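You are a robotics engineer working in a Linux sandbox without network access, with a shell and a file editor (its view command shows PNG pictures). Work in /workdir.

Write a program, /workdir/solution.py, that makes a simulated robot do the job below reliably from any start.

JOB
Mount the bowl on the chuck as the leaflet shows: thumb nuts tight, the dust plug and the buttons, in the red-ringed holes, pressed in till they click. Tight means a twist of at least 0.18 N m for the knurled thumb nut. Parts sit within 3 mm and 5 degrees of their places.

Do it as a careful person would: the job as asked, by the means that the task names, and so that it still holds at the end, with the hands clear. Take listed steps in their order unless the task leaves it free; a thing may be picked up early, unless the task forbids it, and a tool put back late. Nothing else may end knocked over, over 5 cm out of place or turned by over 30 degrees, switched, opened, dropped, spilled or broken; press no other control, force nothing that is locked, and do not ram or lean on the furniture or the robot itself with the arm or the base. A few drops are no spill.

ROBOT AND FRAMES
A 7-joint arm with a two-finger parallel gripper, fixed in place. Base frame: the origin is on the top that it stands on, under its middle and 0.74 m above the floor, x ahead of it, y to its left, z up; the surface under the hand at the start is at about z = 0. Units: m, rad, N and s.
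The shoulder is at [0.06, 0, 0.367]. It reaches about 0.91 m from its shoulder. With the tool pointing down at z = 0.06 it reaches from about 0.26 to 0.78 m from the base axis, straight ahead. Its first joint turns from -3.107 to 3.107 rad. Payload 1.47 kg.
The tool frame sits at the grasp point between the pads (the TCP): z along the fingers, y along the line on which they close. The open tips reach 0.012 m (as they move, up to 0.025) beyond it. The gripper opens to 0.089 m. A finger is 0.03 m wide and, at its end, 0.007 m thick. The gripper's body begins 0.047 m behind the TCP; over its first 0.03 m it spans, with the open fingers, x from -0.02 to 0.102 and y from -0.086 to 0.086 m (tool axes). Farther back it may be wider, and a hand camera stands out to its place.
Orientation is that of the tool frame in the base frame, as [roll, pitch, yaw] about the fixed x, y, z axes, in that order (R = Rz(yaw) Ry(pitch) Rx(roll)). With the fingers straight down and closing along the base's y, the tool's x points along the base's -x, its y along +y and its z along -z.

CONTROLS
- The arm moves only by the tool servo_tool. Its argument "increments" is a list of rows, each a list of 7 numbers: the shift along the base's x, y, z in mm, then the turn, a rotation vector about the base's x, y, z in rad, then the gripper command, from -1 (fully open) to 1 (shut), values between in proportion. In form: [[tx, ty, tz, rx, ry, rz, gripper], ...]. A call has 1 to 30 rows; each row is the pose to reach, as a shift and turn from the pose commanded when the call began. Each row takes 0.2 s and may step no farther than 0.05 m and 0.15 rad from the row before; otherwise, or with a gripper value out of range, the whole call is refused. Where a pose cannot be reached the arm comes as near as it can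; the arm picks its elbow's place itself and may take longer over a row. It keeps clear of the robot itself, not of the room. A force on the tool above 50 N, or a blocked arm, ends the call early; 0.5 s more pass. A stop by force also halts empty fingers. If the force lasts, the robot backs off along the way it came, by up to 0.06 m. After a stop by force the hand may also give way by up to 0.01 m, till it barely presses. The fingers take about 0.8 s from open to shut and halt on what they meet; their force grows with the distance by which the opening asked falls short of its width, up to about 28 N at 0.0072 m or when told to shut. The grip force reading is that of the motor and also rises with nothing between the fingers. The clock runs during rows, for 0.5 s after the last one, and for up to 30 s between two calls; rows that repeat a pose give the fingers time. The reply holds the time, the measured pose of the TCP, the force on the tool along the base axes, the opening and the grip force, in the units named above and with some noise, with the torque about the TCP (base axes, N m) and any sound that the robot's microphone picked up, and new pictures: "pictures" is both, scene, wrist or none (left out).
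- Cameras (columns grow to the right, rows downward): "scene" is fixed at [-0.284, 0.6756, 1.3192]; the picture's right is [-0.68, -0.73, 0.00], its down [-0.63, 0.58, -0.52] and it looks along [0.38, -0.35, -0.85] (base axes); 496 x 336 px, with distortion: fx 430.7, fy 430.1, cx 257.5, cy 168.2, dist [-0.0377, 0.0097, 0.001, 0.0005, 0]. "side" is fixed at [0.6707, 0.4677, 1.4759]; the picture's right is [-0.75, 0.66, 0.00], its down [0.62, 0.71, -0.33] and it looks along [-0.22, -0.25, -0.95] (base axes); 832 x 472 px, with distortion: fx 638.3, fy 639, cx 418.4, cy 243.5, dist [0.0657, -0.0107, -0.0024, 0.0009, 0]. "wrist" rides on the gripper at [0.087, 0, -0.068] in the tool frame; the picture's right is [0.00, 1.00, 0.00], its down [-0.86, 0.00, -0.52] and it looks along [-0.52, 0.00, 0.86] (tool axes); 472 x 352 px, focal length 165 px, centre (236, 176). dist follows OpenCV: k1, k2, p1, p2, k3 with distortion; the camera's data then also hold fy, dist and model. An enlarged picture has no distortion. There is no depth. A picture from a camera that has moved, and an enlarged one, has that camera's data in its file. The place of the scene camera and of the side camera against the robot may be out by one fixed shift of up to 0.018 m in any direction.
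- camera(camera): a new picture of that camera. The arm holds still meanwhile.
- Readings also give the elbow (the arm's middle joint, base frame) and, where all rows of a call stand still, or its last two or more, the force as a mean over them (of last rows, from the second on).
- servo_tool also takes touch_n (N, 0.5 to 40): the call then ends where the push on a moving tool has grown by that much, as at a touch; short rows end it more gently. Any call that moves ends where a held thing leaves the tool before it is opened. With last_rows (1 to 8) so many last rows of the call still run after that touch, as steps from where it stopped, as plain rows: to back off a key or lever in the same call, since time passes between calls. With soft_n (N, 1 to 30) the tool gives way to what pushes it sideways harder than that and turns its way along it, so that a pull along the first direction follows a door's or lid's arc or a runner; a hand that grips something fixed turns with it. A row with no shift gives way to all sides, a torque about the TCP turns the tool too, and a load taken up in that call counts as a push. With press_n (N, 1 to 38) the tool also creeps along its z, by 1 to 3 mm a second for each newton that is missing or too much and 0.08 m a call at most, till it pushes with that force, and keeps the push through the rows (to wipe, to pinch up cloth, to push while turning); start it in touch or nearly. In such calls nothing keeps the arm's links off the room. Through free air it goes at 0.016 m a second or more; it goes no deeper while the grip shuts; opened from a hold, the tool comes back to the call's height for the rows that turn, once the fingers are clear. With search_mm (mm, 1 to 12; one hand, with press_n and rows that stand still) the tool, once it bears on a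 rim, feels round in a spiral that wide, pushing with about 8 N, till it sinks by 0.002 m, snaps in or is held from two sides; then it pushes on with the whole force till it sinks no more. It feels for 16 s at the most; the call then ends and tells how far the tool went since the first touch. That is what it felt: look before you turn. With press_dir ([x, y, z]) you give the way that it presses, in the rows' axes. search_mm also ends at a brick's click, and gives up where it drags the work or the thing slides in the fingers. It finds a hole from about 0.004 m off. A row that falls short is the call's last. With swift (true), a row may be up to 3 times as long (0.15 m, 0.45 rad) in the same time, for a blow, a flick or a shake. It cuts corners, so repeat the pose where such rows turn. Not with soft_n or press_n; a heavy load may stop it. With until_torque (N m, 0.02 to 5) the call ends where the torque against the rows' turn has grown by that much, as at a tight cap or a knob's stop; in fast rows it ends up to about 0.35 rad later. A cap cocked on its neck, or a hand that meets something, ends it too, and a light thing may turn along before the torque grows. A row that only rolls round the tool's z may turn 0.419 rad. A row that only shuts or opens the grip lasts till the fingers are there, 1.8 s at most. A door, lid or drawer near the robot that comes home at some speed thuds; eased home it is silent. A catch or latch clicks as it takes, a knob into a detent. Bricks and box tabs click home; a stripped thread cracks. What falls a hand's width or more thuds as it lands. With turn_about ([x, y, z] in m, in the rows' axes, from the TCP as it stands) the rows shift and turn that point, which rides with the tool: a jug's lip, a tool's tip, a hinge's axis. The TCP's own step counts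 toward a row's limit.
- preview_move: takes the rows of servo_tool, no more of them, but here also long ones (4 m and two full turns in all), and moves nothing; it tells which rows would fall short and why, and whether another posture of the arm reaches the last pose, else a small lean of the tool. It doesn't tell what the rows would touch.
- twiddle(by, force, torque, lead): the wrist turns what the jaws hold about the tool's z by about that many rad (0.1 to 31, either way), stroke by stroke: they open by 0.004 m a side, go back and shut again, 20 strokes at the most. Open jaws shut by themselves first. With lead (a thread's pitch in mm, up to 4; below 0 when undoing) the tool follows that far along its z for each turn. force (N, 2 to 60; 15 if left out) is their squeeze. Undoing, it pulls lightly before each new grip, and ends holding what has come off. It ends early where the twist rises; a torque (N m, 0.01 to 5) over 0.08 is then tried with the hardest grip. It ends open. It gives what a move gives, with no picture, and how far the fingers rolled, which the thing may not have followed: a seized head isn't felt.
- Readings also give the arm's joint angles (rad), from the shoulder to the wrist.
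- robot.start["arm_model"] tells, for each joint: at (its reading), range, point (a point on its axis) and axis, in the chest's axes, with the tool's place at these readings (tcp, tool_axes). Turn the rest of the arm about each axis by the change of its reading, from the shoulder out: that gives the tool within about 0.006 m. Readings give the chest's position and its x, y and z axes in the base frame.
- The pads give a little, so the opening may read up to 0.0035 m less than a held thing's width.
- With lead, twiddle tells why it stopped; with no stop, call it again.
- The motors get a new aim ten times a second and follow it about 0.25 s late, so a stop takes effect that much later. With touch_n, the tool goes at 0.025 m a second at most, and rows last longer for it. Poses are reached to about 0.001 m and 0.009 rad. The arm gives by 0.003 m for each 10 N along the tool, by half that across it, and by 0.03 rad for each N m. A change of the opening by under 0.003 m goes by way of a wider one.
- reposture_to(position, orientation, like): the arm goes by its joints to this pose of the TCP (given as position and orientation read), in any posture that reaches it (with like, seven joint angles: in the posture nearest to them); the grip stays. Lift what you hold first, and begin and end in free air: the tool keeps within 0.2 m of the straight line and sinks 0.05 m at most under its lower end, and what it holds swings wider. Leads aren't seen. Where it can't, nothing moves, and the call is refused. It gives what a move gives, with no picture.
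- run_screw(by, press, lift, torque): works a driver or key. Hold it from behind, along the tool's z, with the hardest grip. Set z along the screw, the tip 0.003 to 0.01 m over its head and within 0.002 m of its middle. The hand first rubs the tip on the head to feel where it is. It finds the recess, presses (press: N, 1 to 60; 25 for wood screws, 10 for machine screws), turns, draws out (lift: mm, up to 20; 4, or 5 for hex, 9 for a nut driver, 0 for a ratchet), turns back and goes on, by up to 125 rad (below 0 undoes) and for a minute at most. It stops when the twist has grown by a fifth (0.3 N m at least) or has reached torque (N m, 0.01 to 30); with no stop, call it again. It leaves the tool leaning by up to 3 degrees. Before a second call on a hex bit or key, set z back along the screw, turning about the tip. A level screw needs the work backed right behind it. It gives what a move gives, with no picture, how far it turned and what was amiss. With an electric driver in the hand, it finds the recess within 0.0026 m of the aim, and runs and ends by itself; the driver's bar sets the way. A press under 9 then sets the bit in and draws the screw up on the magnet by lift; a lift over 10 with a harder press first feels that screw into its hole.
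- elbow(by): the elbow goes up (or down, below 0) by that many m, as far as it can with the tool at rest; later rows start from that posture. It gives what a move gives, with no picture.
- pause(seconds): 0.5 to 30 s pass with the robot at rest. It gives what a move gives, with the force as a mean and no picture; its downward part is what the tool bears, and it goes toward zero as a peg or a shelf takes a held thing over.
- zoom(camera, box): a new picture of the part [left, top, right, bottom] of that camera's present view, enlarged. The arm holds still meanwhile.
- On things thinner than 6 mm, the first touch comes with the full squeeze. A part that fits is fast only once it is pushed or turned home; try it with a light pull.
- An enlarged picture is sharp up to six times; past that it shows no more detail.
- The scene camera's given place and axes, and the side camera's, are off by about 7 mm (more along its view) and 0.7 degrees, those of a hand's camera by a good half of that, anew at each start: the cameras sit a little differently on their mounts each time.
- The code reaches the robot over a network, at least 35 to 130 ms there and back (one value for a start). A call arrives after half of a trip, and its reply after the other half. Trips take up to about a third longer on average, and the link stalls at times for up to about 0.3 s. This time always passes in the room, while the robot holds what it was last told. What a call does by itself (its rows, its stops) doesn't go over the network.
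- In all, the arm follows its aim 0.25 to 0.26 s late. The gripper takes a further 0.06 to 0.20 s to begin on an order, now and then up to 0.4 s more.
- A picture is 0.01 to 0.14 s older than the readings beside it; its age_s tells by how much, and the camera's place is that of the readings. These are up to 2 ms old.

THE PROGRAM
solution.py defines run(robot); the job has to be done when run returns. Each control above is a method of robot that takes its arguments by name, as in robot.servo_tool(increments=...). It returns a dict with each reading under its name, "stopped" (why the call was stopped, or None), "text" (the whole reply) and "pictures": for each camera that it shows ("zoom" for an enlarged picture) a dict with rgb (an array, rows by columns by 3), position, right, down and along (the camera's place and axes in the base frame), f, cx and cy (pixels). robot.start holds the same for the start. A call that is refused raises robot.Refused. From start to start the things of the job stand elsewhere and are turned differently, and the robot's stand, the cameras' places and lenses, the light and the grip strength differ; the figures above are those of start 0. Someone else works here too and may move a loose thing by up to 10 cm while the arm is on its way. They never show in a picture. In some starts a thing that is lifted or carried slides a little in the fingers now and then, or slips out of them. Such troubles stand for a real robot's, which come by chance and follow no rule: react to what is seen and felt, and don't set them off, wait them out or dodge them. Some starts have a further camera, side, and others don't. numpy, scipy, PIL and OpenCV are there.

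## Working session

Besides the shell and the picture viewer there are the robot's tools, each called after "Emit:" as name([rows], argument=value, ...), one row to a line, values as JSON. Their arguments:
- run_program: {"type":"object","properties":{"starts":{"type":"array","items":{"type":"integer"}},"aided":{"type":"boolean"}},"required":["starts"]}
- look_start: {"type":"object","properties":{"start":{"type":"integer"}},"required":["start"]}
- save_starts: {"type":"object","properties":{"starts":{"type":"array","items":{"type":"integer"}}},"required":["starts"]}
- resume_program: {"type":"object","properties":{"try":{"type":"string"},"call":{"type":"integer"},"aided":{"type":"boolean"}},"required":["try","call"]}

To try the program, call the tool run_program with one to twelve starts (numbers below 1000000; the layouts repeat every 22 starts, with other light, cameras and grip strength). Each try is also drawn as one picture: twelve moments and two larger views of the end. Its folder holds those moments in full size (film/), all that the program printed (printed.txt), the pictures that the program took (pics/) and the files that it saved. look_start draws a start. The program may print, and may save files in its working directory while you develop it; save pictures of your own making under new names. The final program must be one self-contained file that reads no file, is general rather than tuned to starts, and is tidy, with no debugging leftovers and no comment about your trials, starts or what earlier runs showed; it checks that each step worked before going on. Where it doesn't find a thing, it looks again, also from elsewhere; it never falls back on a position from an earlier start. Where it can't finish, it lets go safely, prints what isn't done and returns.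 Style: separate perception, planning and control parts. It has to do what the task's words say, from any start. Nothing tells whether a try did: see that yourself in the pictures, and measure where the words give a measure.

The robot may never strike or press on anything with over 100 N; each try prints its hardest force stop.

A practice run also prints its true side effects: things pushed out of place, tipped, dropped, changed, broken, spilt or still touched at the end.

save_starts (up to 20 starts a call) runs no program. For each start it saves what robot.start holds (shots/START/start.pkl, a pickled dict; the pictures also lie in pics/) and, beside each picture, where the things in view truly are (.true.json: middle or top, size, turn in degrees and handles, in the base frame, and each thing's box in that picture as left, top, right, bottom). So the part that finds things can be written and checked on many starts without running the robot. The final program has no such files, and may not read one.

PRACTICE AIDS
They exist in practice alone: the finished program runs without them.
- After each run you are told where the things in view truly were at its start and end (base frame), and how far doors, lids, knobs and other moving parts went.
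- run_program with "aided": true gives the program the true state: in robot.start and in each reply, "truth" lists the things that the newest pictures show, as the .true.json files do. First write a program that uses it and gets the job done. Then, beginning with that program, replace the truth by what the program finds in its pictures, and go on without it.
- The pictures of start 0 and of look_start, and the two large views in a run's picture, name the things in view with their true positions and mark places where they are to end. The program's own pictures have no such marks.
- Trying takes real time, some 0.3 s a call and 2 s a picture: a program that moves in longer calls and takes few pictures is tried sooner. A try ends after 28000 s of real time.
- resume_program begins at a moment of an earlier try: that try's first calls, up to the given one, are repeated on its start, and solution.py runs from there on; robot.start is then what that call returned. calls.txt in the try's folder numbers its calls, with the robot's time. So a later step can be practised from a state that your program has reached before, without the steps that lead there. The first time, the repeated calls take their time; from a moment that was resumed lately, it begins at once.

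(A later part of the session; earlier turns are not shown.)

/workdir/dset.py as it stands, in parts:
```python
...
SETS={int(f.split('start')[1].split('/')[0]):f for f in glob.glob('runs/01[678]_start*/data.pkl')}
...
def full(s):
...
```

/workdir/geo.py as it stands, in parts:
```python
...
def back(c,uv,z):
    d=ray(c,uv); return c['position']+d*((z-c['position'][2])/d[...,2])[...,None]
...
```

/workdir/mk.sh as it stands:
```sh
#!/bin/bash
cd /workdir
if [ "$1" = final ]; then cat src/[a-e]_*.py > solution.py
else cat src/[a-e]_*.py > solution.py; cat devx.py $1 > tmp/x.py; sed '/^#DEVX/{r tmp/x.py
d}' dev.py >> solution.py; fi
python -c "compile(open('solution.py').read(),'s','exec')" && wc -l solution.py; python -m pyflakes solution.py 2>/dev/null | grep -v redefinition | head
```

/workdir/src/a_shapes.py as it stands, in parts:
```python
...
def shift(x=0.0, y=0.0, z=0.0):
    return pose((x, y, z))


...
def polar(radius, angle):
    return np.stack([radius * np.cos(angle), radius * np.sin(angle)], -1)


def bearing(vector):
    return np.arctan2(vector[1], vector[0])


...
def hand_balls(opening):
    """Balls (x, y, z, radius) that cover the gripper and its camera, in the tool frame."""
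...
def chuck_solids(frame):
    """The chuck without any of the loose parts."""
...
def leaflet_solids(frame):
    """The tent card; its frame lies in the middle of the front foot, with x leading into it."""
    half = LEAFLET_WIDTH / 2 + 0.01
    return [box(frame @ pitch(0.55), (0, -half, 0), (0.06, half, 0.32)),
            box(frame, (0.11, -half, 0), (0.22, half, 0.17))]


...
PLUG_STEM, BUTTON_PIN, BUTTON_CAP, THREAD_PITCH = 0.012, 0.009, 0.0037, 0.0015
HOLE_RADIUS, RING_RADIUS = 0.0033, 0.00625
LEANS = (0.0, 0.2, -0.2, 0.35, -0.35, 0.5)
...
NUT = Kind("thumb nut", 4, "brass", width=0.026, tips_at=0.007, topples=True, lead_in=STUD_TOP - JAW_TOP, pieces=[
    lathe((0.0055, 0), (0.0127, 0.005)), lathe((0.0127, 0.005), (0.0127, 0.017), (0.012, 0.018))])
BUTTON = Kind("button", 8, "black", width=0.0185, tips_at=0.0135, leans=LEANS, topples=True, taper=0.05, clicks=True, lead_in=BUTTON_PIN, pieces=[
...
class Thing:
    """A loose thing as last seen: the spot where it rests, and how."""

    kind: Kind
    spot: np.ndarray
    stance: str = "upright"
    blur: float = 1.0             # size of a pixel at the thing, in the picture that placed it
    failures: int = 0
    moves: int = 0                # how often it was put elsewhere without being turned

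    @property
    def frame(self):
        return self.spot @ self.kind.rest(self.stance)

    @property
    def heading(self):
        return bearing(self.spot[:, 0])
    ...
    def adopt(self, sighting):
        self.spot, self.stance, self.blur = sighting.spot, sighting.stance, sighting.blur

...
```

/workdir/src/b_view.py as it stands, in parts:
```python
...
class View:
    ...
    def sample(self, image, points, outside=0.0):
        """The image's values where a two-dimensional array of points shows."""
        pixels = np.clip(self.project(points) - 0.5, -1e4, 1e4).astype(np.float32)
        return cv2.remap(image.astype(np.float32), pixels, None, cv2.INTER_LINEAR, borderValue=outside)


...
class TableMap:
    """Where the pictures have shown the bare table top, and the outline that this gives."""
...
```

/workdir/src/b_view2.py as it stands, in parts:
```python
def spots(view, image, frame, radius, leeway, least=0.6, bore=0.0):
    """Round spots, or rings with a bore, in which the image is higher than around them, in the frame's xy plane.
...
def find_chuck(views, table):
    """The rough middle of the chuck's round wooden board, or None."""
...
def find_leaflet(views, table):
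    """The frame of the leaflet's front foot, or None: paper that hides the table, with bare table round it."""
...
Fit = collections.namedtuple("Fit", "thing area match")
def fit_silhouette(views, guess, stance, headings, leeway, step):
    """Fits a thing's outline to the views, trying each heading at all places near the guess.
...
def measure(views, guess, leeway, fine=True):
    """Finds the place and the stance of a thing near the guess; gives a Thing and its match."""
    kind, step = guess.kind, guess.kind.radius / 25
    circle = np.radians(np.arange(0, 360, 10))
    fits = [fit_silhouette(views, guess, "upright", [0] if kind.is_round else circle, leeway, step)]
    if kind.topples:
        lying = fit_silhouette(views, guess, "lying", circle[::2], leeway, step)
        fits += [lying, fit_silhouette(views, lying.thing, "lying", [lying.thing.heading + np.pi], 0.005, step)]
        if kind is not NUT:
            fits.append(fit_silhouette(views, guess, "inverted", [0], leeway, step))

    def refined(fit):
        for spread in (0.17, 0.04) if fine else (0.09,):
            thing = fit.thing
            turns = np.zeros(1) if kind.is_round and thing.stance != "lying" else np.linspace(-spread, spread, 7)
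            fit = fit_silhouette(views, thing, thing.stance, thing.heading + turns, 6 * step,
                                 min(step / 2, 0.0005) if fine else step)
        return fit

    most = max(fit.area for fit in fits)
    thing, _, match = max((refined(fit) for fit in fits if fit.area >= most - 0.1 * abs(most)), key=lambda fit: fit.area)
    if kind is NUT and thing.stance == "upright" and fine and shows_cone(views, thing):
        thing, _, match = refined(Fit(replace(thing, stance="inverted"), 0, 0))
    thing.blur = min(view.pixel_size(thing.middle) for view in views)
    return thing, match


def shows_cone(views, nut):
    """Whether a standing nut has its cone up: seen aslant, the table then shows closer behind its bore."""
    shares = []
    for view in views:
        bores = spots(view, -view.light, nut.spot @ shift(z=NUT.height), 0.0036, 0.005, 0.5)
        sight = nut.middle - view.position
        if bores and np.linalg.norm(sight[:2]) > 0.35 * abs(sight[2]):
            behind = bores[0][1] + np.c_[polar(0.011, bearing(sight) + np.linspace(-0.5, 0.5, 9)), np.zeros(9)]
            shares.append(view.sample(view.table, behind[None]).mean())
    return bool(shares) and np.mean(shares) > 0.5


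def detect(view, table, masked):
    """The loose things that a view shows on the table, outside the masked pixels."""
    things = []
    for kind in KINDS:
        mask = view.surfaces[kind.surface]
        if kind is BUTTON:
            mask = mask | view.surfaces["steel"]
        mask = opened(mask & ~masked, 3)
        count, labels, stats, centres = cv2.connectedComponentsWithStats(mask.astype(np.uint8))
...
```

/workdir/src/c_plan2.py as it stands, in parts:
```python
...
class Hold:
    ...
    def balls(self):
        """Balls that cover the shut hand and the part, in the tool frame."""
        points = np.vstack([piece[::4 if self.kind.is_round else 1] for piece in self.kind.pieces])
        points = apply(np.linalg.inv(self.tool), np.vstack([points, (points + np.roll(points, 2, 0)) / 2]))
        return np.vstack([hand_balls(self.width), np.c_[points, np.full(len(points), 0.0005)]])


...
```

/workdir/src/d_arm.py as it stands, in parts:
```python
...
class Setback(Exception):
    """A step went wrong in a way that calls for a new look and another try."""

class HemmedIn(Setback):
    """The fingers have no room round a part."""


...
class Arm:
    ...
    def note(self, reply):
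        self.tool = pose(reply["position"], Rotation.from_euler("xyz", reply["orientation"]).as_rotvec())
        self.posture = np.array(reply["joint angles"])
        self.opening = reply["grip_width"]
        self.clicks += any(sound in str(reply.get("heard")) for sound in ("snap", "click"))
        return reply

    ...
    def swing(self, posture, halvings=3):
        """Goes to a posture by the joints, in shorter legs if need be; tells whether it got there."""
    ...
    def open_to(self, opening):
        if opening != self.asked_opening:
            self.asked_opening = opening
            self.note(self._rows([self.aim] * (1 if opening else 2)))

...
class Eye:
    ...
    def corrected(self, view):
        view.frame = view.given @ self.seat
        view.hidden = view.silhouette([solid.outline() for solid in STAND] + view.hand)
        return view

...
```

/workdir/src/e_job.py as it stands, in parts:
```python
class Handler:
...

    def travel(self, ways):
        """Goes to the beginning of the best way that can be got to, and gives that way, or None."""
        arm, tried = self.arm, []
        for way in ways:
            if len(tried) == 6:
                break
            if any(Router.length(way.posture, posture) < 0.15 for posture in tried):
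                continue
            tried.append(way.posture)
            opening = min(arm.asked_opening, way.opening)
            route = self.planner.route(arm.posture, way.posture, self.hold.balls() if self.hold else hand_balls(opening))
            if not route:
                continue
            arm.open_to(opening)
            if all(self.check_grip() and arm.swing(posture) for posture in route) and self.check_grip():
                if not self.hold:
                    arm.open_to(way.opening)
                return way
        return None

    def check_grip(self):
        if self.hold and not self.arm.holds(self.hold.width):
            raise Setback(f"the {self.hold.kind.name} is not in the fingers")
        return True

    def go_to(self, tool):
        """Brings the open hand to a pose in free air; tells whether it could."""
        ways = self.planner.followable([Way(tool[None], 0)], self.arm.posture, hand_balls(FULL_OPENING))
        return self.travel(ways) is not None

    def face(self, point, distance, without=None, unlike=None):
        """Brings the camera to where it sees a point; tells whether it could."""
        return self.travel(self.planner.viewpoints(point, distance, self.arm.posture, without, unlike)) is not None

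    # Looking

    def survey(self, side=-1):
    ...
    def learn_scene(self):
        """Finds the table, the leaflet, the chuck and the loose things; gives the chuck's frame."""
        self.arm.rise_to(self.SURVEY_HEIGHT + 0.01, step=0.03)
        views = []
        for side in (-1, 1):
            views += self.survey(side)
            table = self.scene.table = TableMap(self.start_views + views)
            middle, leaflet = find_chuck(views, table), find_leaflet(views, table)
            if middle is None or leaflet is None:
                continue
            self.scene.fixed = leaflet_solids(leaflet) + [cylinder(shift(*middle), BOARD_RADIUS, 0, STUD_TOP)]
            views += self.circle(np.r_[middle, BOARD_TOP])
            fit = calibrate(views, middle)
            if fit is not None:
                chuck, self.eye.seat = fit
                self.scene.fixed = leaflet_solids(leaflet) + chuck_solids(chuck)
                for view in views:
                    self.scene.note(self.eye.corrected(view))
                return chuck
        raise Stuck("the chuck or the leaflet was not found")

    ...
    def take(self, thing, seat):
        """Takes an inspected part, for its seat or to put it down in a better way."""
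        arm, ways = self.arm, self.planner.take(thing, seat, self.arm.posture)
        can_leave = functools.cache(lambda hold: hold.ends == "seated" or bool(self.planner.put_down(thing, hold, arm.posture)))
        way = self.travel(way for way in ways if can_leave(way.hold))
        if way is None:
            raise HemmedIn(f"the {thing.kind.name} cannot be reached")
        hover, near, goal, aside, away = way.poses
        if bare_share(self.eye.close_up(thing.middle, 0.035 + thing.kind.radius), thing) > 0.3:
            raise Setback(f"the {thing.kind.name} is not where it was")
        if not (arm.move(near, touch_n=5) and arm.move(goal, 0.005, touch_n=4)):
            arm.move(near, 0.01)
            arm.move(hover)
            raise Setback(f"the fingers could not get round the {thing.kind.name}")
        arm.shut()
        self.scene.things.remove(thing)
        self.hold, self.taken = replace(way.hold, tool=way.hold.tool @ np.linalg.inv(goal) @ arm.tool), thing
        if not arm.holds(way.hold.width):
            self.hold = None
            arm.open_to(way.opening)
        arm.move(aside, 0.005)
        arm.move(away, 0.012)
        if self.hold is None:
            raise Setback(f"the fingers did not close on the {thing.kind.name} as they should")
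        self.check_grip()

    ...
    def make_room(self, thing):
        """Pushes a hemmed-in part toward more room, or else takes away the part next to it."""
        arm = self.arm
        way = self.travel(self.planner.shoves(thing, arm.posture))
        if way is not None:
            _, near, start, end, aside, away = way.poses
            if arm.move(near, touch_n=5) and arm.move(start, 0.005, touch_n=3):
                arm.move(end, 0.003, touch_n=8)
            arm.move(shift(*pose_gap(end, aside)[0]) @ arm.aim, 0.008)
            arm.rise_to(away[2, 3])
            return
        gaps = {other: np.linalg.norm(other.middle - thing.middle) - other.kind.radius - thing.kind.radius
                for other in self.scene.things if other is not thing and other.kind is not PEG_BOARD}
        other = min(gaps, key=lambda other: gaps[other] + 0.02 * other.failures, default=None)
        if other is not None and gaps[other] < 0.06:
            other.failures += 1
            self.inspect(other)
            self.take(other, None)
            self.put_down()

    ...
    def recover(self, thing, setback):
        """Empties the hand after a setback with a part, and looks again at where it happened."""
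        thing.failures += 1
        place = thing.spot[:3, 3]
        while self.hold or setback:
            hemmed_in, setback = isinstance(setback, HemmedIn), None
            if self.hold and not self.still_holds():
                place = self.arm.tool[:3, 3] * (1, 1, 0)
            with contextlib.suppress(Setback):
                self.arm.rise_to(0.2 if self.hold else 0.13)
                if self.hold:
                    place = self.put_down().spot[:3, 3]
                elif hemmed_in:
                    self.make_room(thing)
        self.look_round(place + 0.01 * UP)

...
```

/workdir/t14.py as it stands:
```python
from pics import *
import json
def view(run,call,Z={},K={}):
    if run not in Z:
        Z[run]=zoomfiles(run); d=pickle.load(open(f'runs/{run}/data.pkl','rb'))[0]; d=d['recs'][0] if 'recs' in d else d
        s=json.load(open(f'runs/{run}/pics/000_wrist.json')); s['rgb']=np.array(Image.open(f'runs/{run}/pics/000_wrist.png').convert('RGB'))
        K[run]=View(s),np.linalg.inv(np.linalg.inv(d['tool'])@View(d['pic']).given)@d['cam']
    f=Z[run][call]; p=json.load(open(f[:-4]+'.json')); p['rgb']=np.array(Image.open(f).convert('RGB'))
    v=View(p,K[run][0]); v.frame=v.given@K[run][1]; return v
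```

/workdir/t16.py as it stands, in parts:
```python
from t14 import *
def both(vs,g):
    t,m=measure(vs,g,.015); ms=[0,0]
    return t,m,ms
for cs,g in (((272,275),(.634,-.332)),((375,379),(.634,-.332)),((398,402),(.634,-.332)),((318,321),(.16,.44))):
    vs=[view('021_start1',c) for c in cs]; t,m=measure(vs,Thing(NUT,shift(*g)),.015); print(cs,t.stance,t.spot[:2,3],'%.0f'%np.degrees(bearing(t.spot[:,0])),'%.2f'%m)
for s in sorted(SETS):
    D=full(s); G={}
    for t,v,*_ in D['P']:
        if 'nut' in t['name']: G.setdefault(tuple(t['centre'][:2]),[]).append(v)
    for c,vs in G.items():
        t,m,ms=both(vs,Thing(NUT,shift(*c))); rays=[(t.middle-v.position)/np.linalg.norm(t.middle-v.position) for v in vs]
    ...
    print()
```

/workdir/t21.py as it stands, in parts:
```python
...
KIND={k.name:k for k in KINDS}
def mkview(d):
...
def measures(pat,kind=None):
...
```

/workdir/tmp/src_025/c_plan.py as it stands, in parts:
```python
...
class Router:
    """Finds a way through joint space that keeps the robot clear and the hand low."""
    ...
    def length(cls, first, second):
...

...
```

View /workdir/tmp/m.png

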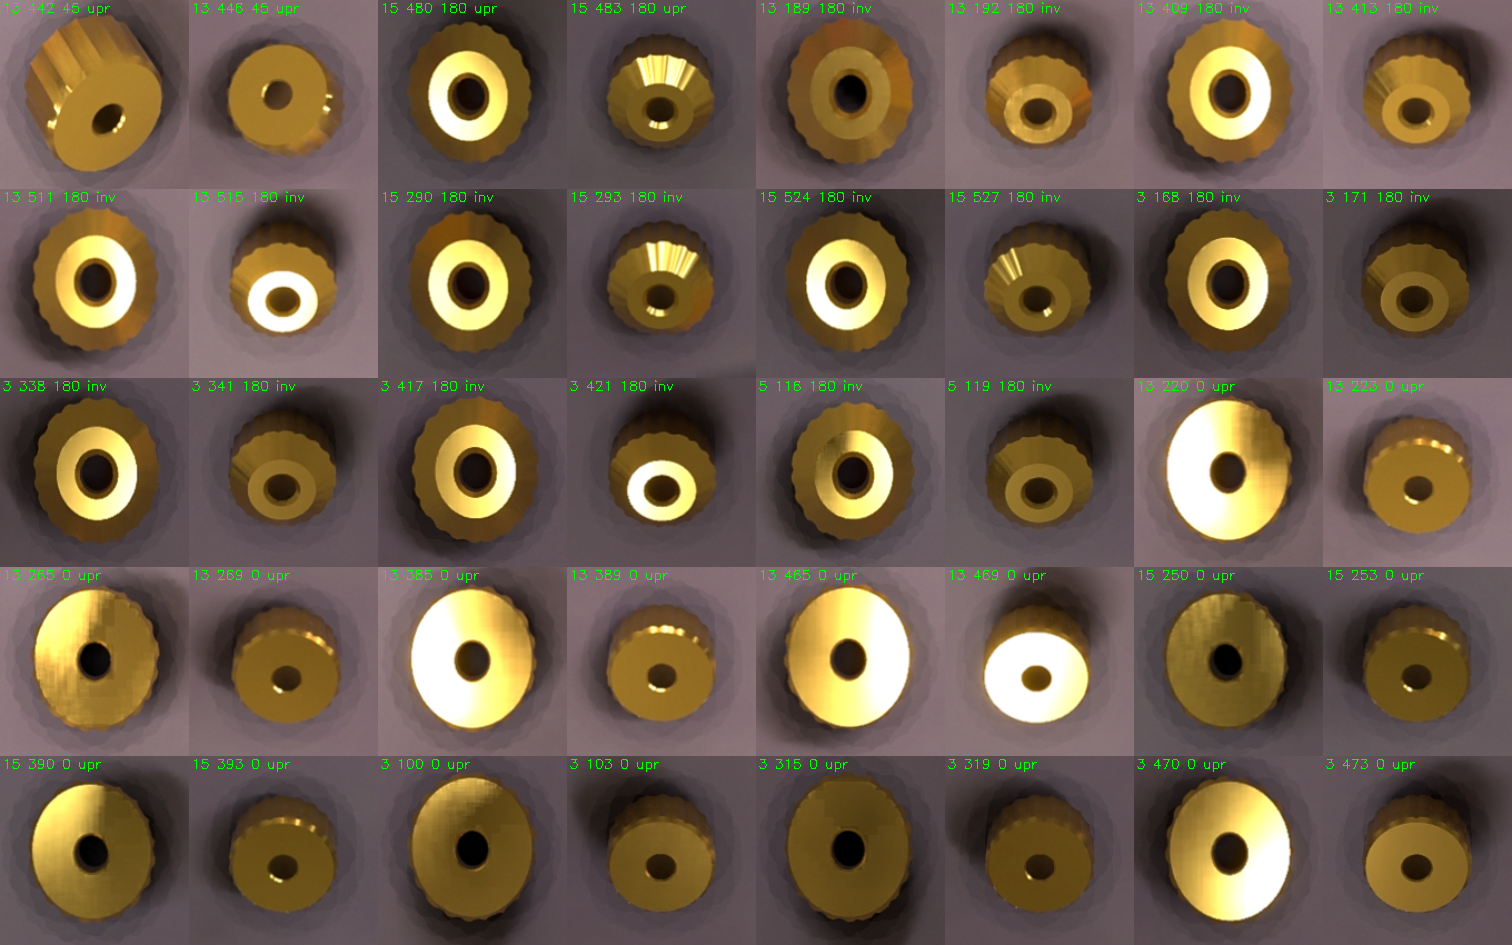

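```bash
cd /workdir && sed -i 's/lathe((0.0055, 0), (0.0127, 0.005)), lathe((0.0127, 0.005), (0.0127, 0.017)/lathe((NUT_FOOT, 0), (0.0127, 0.0055)), lathe((0.0127, 0.0055), (0.0127, 0.017)/; s/^HOLE_RADIUS, RING_RADIUS = 0.0033, 0.00625/HOLE_RADIUS, RING_RADIUS, NUT_BORE, NUT_FOOT = 0.0033, 0.00625, 0.0036, 0.007/' src/a_shapes.py && cat > t25.py <<'E'
from t21 import *
R=collections.defaultdict(list)
def feats(vs,nut):
    out=[]
    for v in vs:
        top=nut.spot@shift(z=NUT.height); b=spots(v,-v.light,top,NUT_BORE,0.009,0.5)
        if not b: out.append((np.nan,)*4); continue
        p=b[0][1]; A=np.linspace(0,2*np.pi,36,endpoint=False)
        L=v.sample(v.light,p+np.array([np.c_[polar(r,A),0*A] for r in (.006,.008,.010)]))
        sight=nut.middle-v.position; behind=p+np.c_[polar(0.011,bearing(sight)+np.linspace(-.5,.5,9)),np.zeros(9)]
        out.append((b[0][0],1e3*np.linalg.norm(p-top[:3,3]),np.median(np.abs(L[0]-L[1])),v.sample(v.table,behind[None]).mean()))
    return np.array(out)
for d in measures('026*','thumb nut'):
    tl=d['true']['tilt']
    if tl==90: continue
    vs=[mkview(r) for r in d['recs']]; nut=fit_silhouette(vs,Thing(NUT,d['guess']),'upright',[0],.015,.0005); f=feats(vs,nut.thing)
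    R[tl].append(np.r_[f[:,0].min(),f[:,1].max(),f[:,2].max(),f[:,2].min(),f[:,3].max(),nut.match])
for s in sorted(SETS):
    D=full(s); G={}
    for t,v,*_ in D['P']:
        if 'nut' in t['name']: G.setdefault(tuple(t['centre'][:2]),[]).append(v)
    for c,vs in G.items():
        nut=fit_silhouette(vs,Thing(NUT,shift(*c)),'upright',[0],.015,.0005); f=feats(vs,nut.thing); R[1].append(np.r_[f[:,0].min(),f[:,1].max(),f[:,2].max(),f[:,2].min(),f[:,3].max(),nut.match])
print('bore score, bore off, max step, min step, behind, match')
for k,r in R.items(): r=np.array(r); print(k,len(r),np.isnan(r).any(1).sum()); print(np.nanpercentile(r,[0,5,50,95,100],axis=0).round(2))
E
python t25.py; python t16.py | head -4
```

```text
bore score, bore off, max step, min step, behind, match
0 73 0
[[0.85 0.18 0.02 0.   0.   0.85]
 [0.85 0.27 0.02 0.   0.   0.86]
 [0.89 0.59 0.04 0.01 0.   0.87]
 [0.96 1.11 0.07 0.03 0.   0.89]
 [0.98 1.3  0.11 0.03 0.   0.9 ]]
180 19 0
[[0.81 0.66 0.08 0.03 0.49 0.68]
 [0.82 0.75 0.15 0.03 0.81 0.68]
 [0.87 1.29 0.31 0.1  1.   0.73]
 [0.94 1.79 0.41 0.22 1.   0.76]
 [0.94 1.96 0.41 0.3  1.   0.76]]
45 1 0
[[0.7  4.55 0.01 0.   0.22 0.88]
 [0.7  4.55 0.01 0.   0.22 0.88]
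 [0.7  4.55 0.01 0.   0.22 0.88]
 [0.7  4.55 0.01 0.   0.22 0.88]
 [0.7  4.55 0.01 0.   0.22 0.88]]
1 22 0
[[0.85 0.14 0.02 0.   0.   0.84]
 [0.86 0.19 0.02 0.   0.   0.84]
 [0.89 0.6  0.04 0.01 0.   0.87]
 [0.92 0.91 0.06 0.06 0.   0.89]
 [0.93 1.34 0.09 0.09 0.   0.93]]
(272, 275) lying [ 0.6347 -0.3283] 106 0.83
(375, 379) lying [ 0.6329 -0.329 ] 111 0.81
(398, 402) lying [ 0.6329 -0.3287] 111 0.82
(318, 321) upright [0.1614 0.4407] 0 0.84
```

```bash
cd /workdir && python - <<'E'
p='src/b_view2.py'; s=open(p).read()
s=s.replace('''    if kind is NUT and thing.stance == "upright" and fine and shows_cone(views, thing):
        thing, _, match = refined(Fit(replace(thing, stance="inverted"), 0, 0))
''','''    if kind is NUT and thing.stance == "upright" and fine:
        top = thing.spot @ shift(z=NUT.height)
        bores = [(view, bore) for view in views for _, bore in spots(view, -view.light, top, NUT_BORE, 0.009, 0.6)[:1]]
        thing.askew = any(np.linalg.norm(bore - top[:3, 3]) > 0.0032 for _, bore in bores)
        if not thing.askew and any(shows_cone(view, bore) for view, bore in bores):
            thing, _, match = refined(Fit(replace(thing, stance="inverted"), 0, 0))
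''')
a=s.index('def shows_cone'); b=s.index('def detect')
s=s[:a]+'''def shows_cone(view, bore):
    """Whether a standing nut has its cone up: the flat round its bore then ends early, in an edge or at the table."""
    def around(radius, angles):
        return bore + np.c_[polar(radius, angles), np.zeros(len(angles))]

    circle, behind = np.radians(np.arange(0, 360, 10)), bearing(bore - view.position) + np.linspace(-0.5, 0.5, 9)
    inner, outer = view.sample(view.light, [around(NUT_FOOT - 0.001, circle), around(NUT_FOOT + 0.001, circle)])
    return np.median(np.abs(inner - outer)) > 0.18 or view.sample(view.table, [around(0.011, behind)]).mean() > 0.3


'''+s[b:]
open(p,'w').write(s)

p='src/a_shapes.py'; s=open(p).read()
s=s.replace('''    failures: int = 0
''','''    askew: bool = False           # leaning on its cone
    failures: int = 0
''')
s=s.replace("self.spot, self.stance, self.blur = sighting.spot, sighting.stance, sighting.blur","self.spot, self.stance, self.blur, self.askew = sighting.spot, sighting.stance, sighting.blur, sighting.askew")
open(p,'w').write(s)

p='src/d_arm.py'; s=open(p).read()
s=s.replace('''class HemmedIn(Setback):
    """The fingers have no room round a part."""''','''class NoHold(Setback):
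    """A part cannot be grasped the way it lies."""''')
s=s.replace('''        self.opening = reply["grip_width"]
''','''        self.opening, self.force = reply["grip_width"], np.linalg.norm(reply["force"])
''')
open(p,'w').write(s)

p='src/e_job.py'; s=open(p).read()
s=s.replace("HemmedIn","NoHold").replace("hemmed_in","no_hold")
a=s.index('    def travel'); b=s.index('    def check_grip')
s=s[:a]+'''    def travel(self, ways):
        """Goes to the beginning of the best way that can be got to, and gives that way, or None."""
        arm, tried, blocked = self.arm, [], []
        for way in ways:
            if len(tried) == 6 or len(blocked) == 2:
                break
            if (any(Router.length(way.posture, posture) < 0.15 for posture in tried)
                    or any(np.abs(way.poses[0] - tool).max() < 0.4 for tool in blocked)):
                continue
            tried.append(way.posture)
            opening = min(arm.asked_opening, way.opening)
            route = self.planner.route(arm.posture, way.posture, self.hold.balls() if self.hold else hand_balls(opening))
            if not route:
                continue
            arm.open_to(opening)
            if self.follow(route):
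                if not self.hold:
                    arm.open_to(way.opening)
                return way
            blocked.append(way.poses[0])
        return None

    def follow(self, route):
        """Passes the postures of a route; tells whether it could. Where the hand meets something, it goes back."""
        for posture in route:
            last = self.arm.posture
            arrived = self.arm.swing(posture)
            self.check_grip()
            if self.arm.force > 8:
                self.arm.swing(last)
                return False
            if not arrived:
                return False
        return True

'''+s[b:]
s=s.replace('''            raise Setback(f"the {self.hold.kind.name} is not in the fingers")
        return True
''','''            raise Setback(f"the {self.hold.kind.name} is not in the fingers")
''')
s=s.replace('''            table = self.scene.table = TableMap(self.start_views + views)
            middle, leaflet = find_chuck(views, table), find_leaflet(views, table)
''','''            table = self.scene.table = TableMap(views)
            for view in self.start_views:
                table.note(view)
            middle, leaflet = find_chuck(views, table), find_leaflet(views, table)
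''')
s=s.replace('''                self.scene.fixed = leaflet_solids(leaflet) + chuck_solids(chuck)
                for view in views:
                    self.scene.note(self.eye.corrected(view))
''','''                views = [self.eye.corrected(view) for view in views]
                self.scene.table = TableMap(views)
                self.scene.fixed = leaflet_solids(leaflet) + chuck_solids(chuck)
                for view in views:
                    self.scene.note(view)
''')
s=s.replace('''        arm, ways = self.arm, self.planner.take(thing, seat, self.arm.posture)
''','''        if thing.askew and thing.failures < 3:
            raise NoHold(f"the {thing.kind.name} stands askew")
        arm, ways = self.arm, self.planner.take(thing, seat, self.arm.posture)
''')
s=s.replace('"""Pushes a hemmed-in part toward more room, or else takes away the part next to it."""','"""Pushes a part toward more room, or else takes away the part next to it."""')
open(p,'w').write(s)
E
cat > t26.py <<'E'
from t21 import *
C=collections.defaultdict(collections.Counter)
for d in measures(sys.argv[1]):
    if not d['true']: continue
    t,m=measure([mkview(r) for r in d['recs']],Thing(KIND[d['kind']],d['guess']),.015); C[d['kind'],5*round(d['true']['tilt']/5)][t.stance,t.askew]+=1
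for k in sorted(C,key=str): print(k,dict(C[k]))
E
python t26.py '026*'; cat > t27.py <<'E'
from dset import *
for s in sorted(SETS):
    D=full(s); a=find_leaflet(D['S'],D['tm']); tm=TableMap(D['S'])
    for v in D['fixed']: tm.note(v)
    b=find_leaflet(D['S'],tm); print(s,a[:2,3],b[:2,3]-a[:2,3],round(bearing(a[:,0])-bearing(b[:,0]),2),find_chuck(D['S'],tm)-D['C'][:2,3])
E
python t27.py; ./mk.sh
```

```text
('button', 0) {('upright', False): 10}
('button', 180) {('inverted', False): 3}
('button', 85) {('lying', False): 7}
('dust plug', 0) {('upright', False): 11}
('dust plug', 90) {('lying', False): 11}
('thumb nut', 0) {('upright', False): 73}
('thumb nut', 180) {('inverted', False): 19}
('thumb nut', 45) {('upright', True): 1}
('thumb nut', 90) {('lying', False): 34}
0 [0.555 0.33 ] [0. 0.] 0.0 [-0.0049 -0.    ]
1 [0.575 0.105] [0. 0.] 0.0 [-0.0049 -0.0001]
2 [0.52  0.065] [0. 0.] 0.0 [-0.0049  0.0002]
4 [0.585 0.28 ] [0. 0.] 0.0 [-0.005   0.0001]
5 [0.565 0.125] [0. 0.] 0.0 [-0.0049 -0.0001]
6 [0.56 0.3 ] [0. 0.] 0.0 [-0.0049 -0.0049]
7 [0.545 0.33 ] [0. 0.] 0.0 [-0.005  0.   ]
10 [0.065 0.58 ] [0. 0.] 0.0 [-0.  0.]
12 [0.225 0.585] [0. 0.] 0.0 [ 0.0005 -0.0023]
14 [0.11  0.555] [0. 0.] 0.0 [-0.      0.0052]
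16 [0.51 0.18] [0. 0.] 0.0 [-0.0048  0.0001]
1991 solution.py
```

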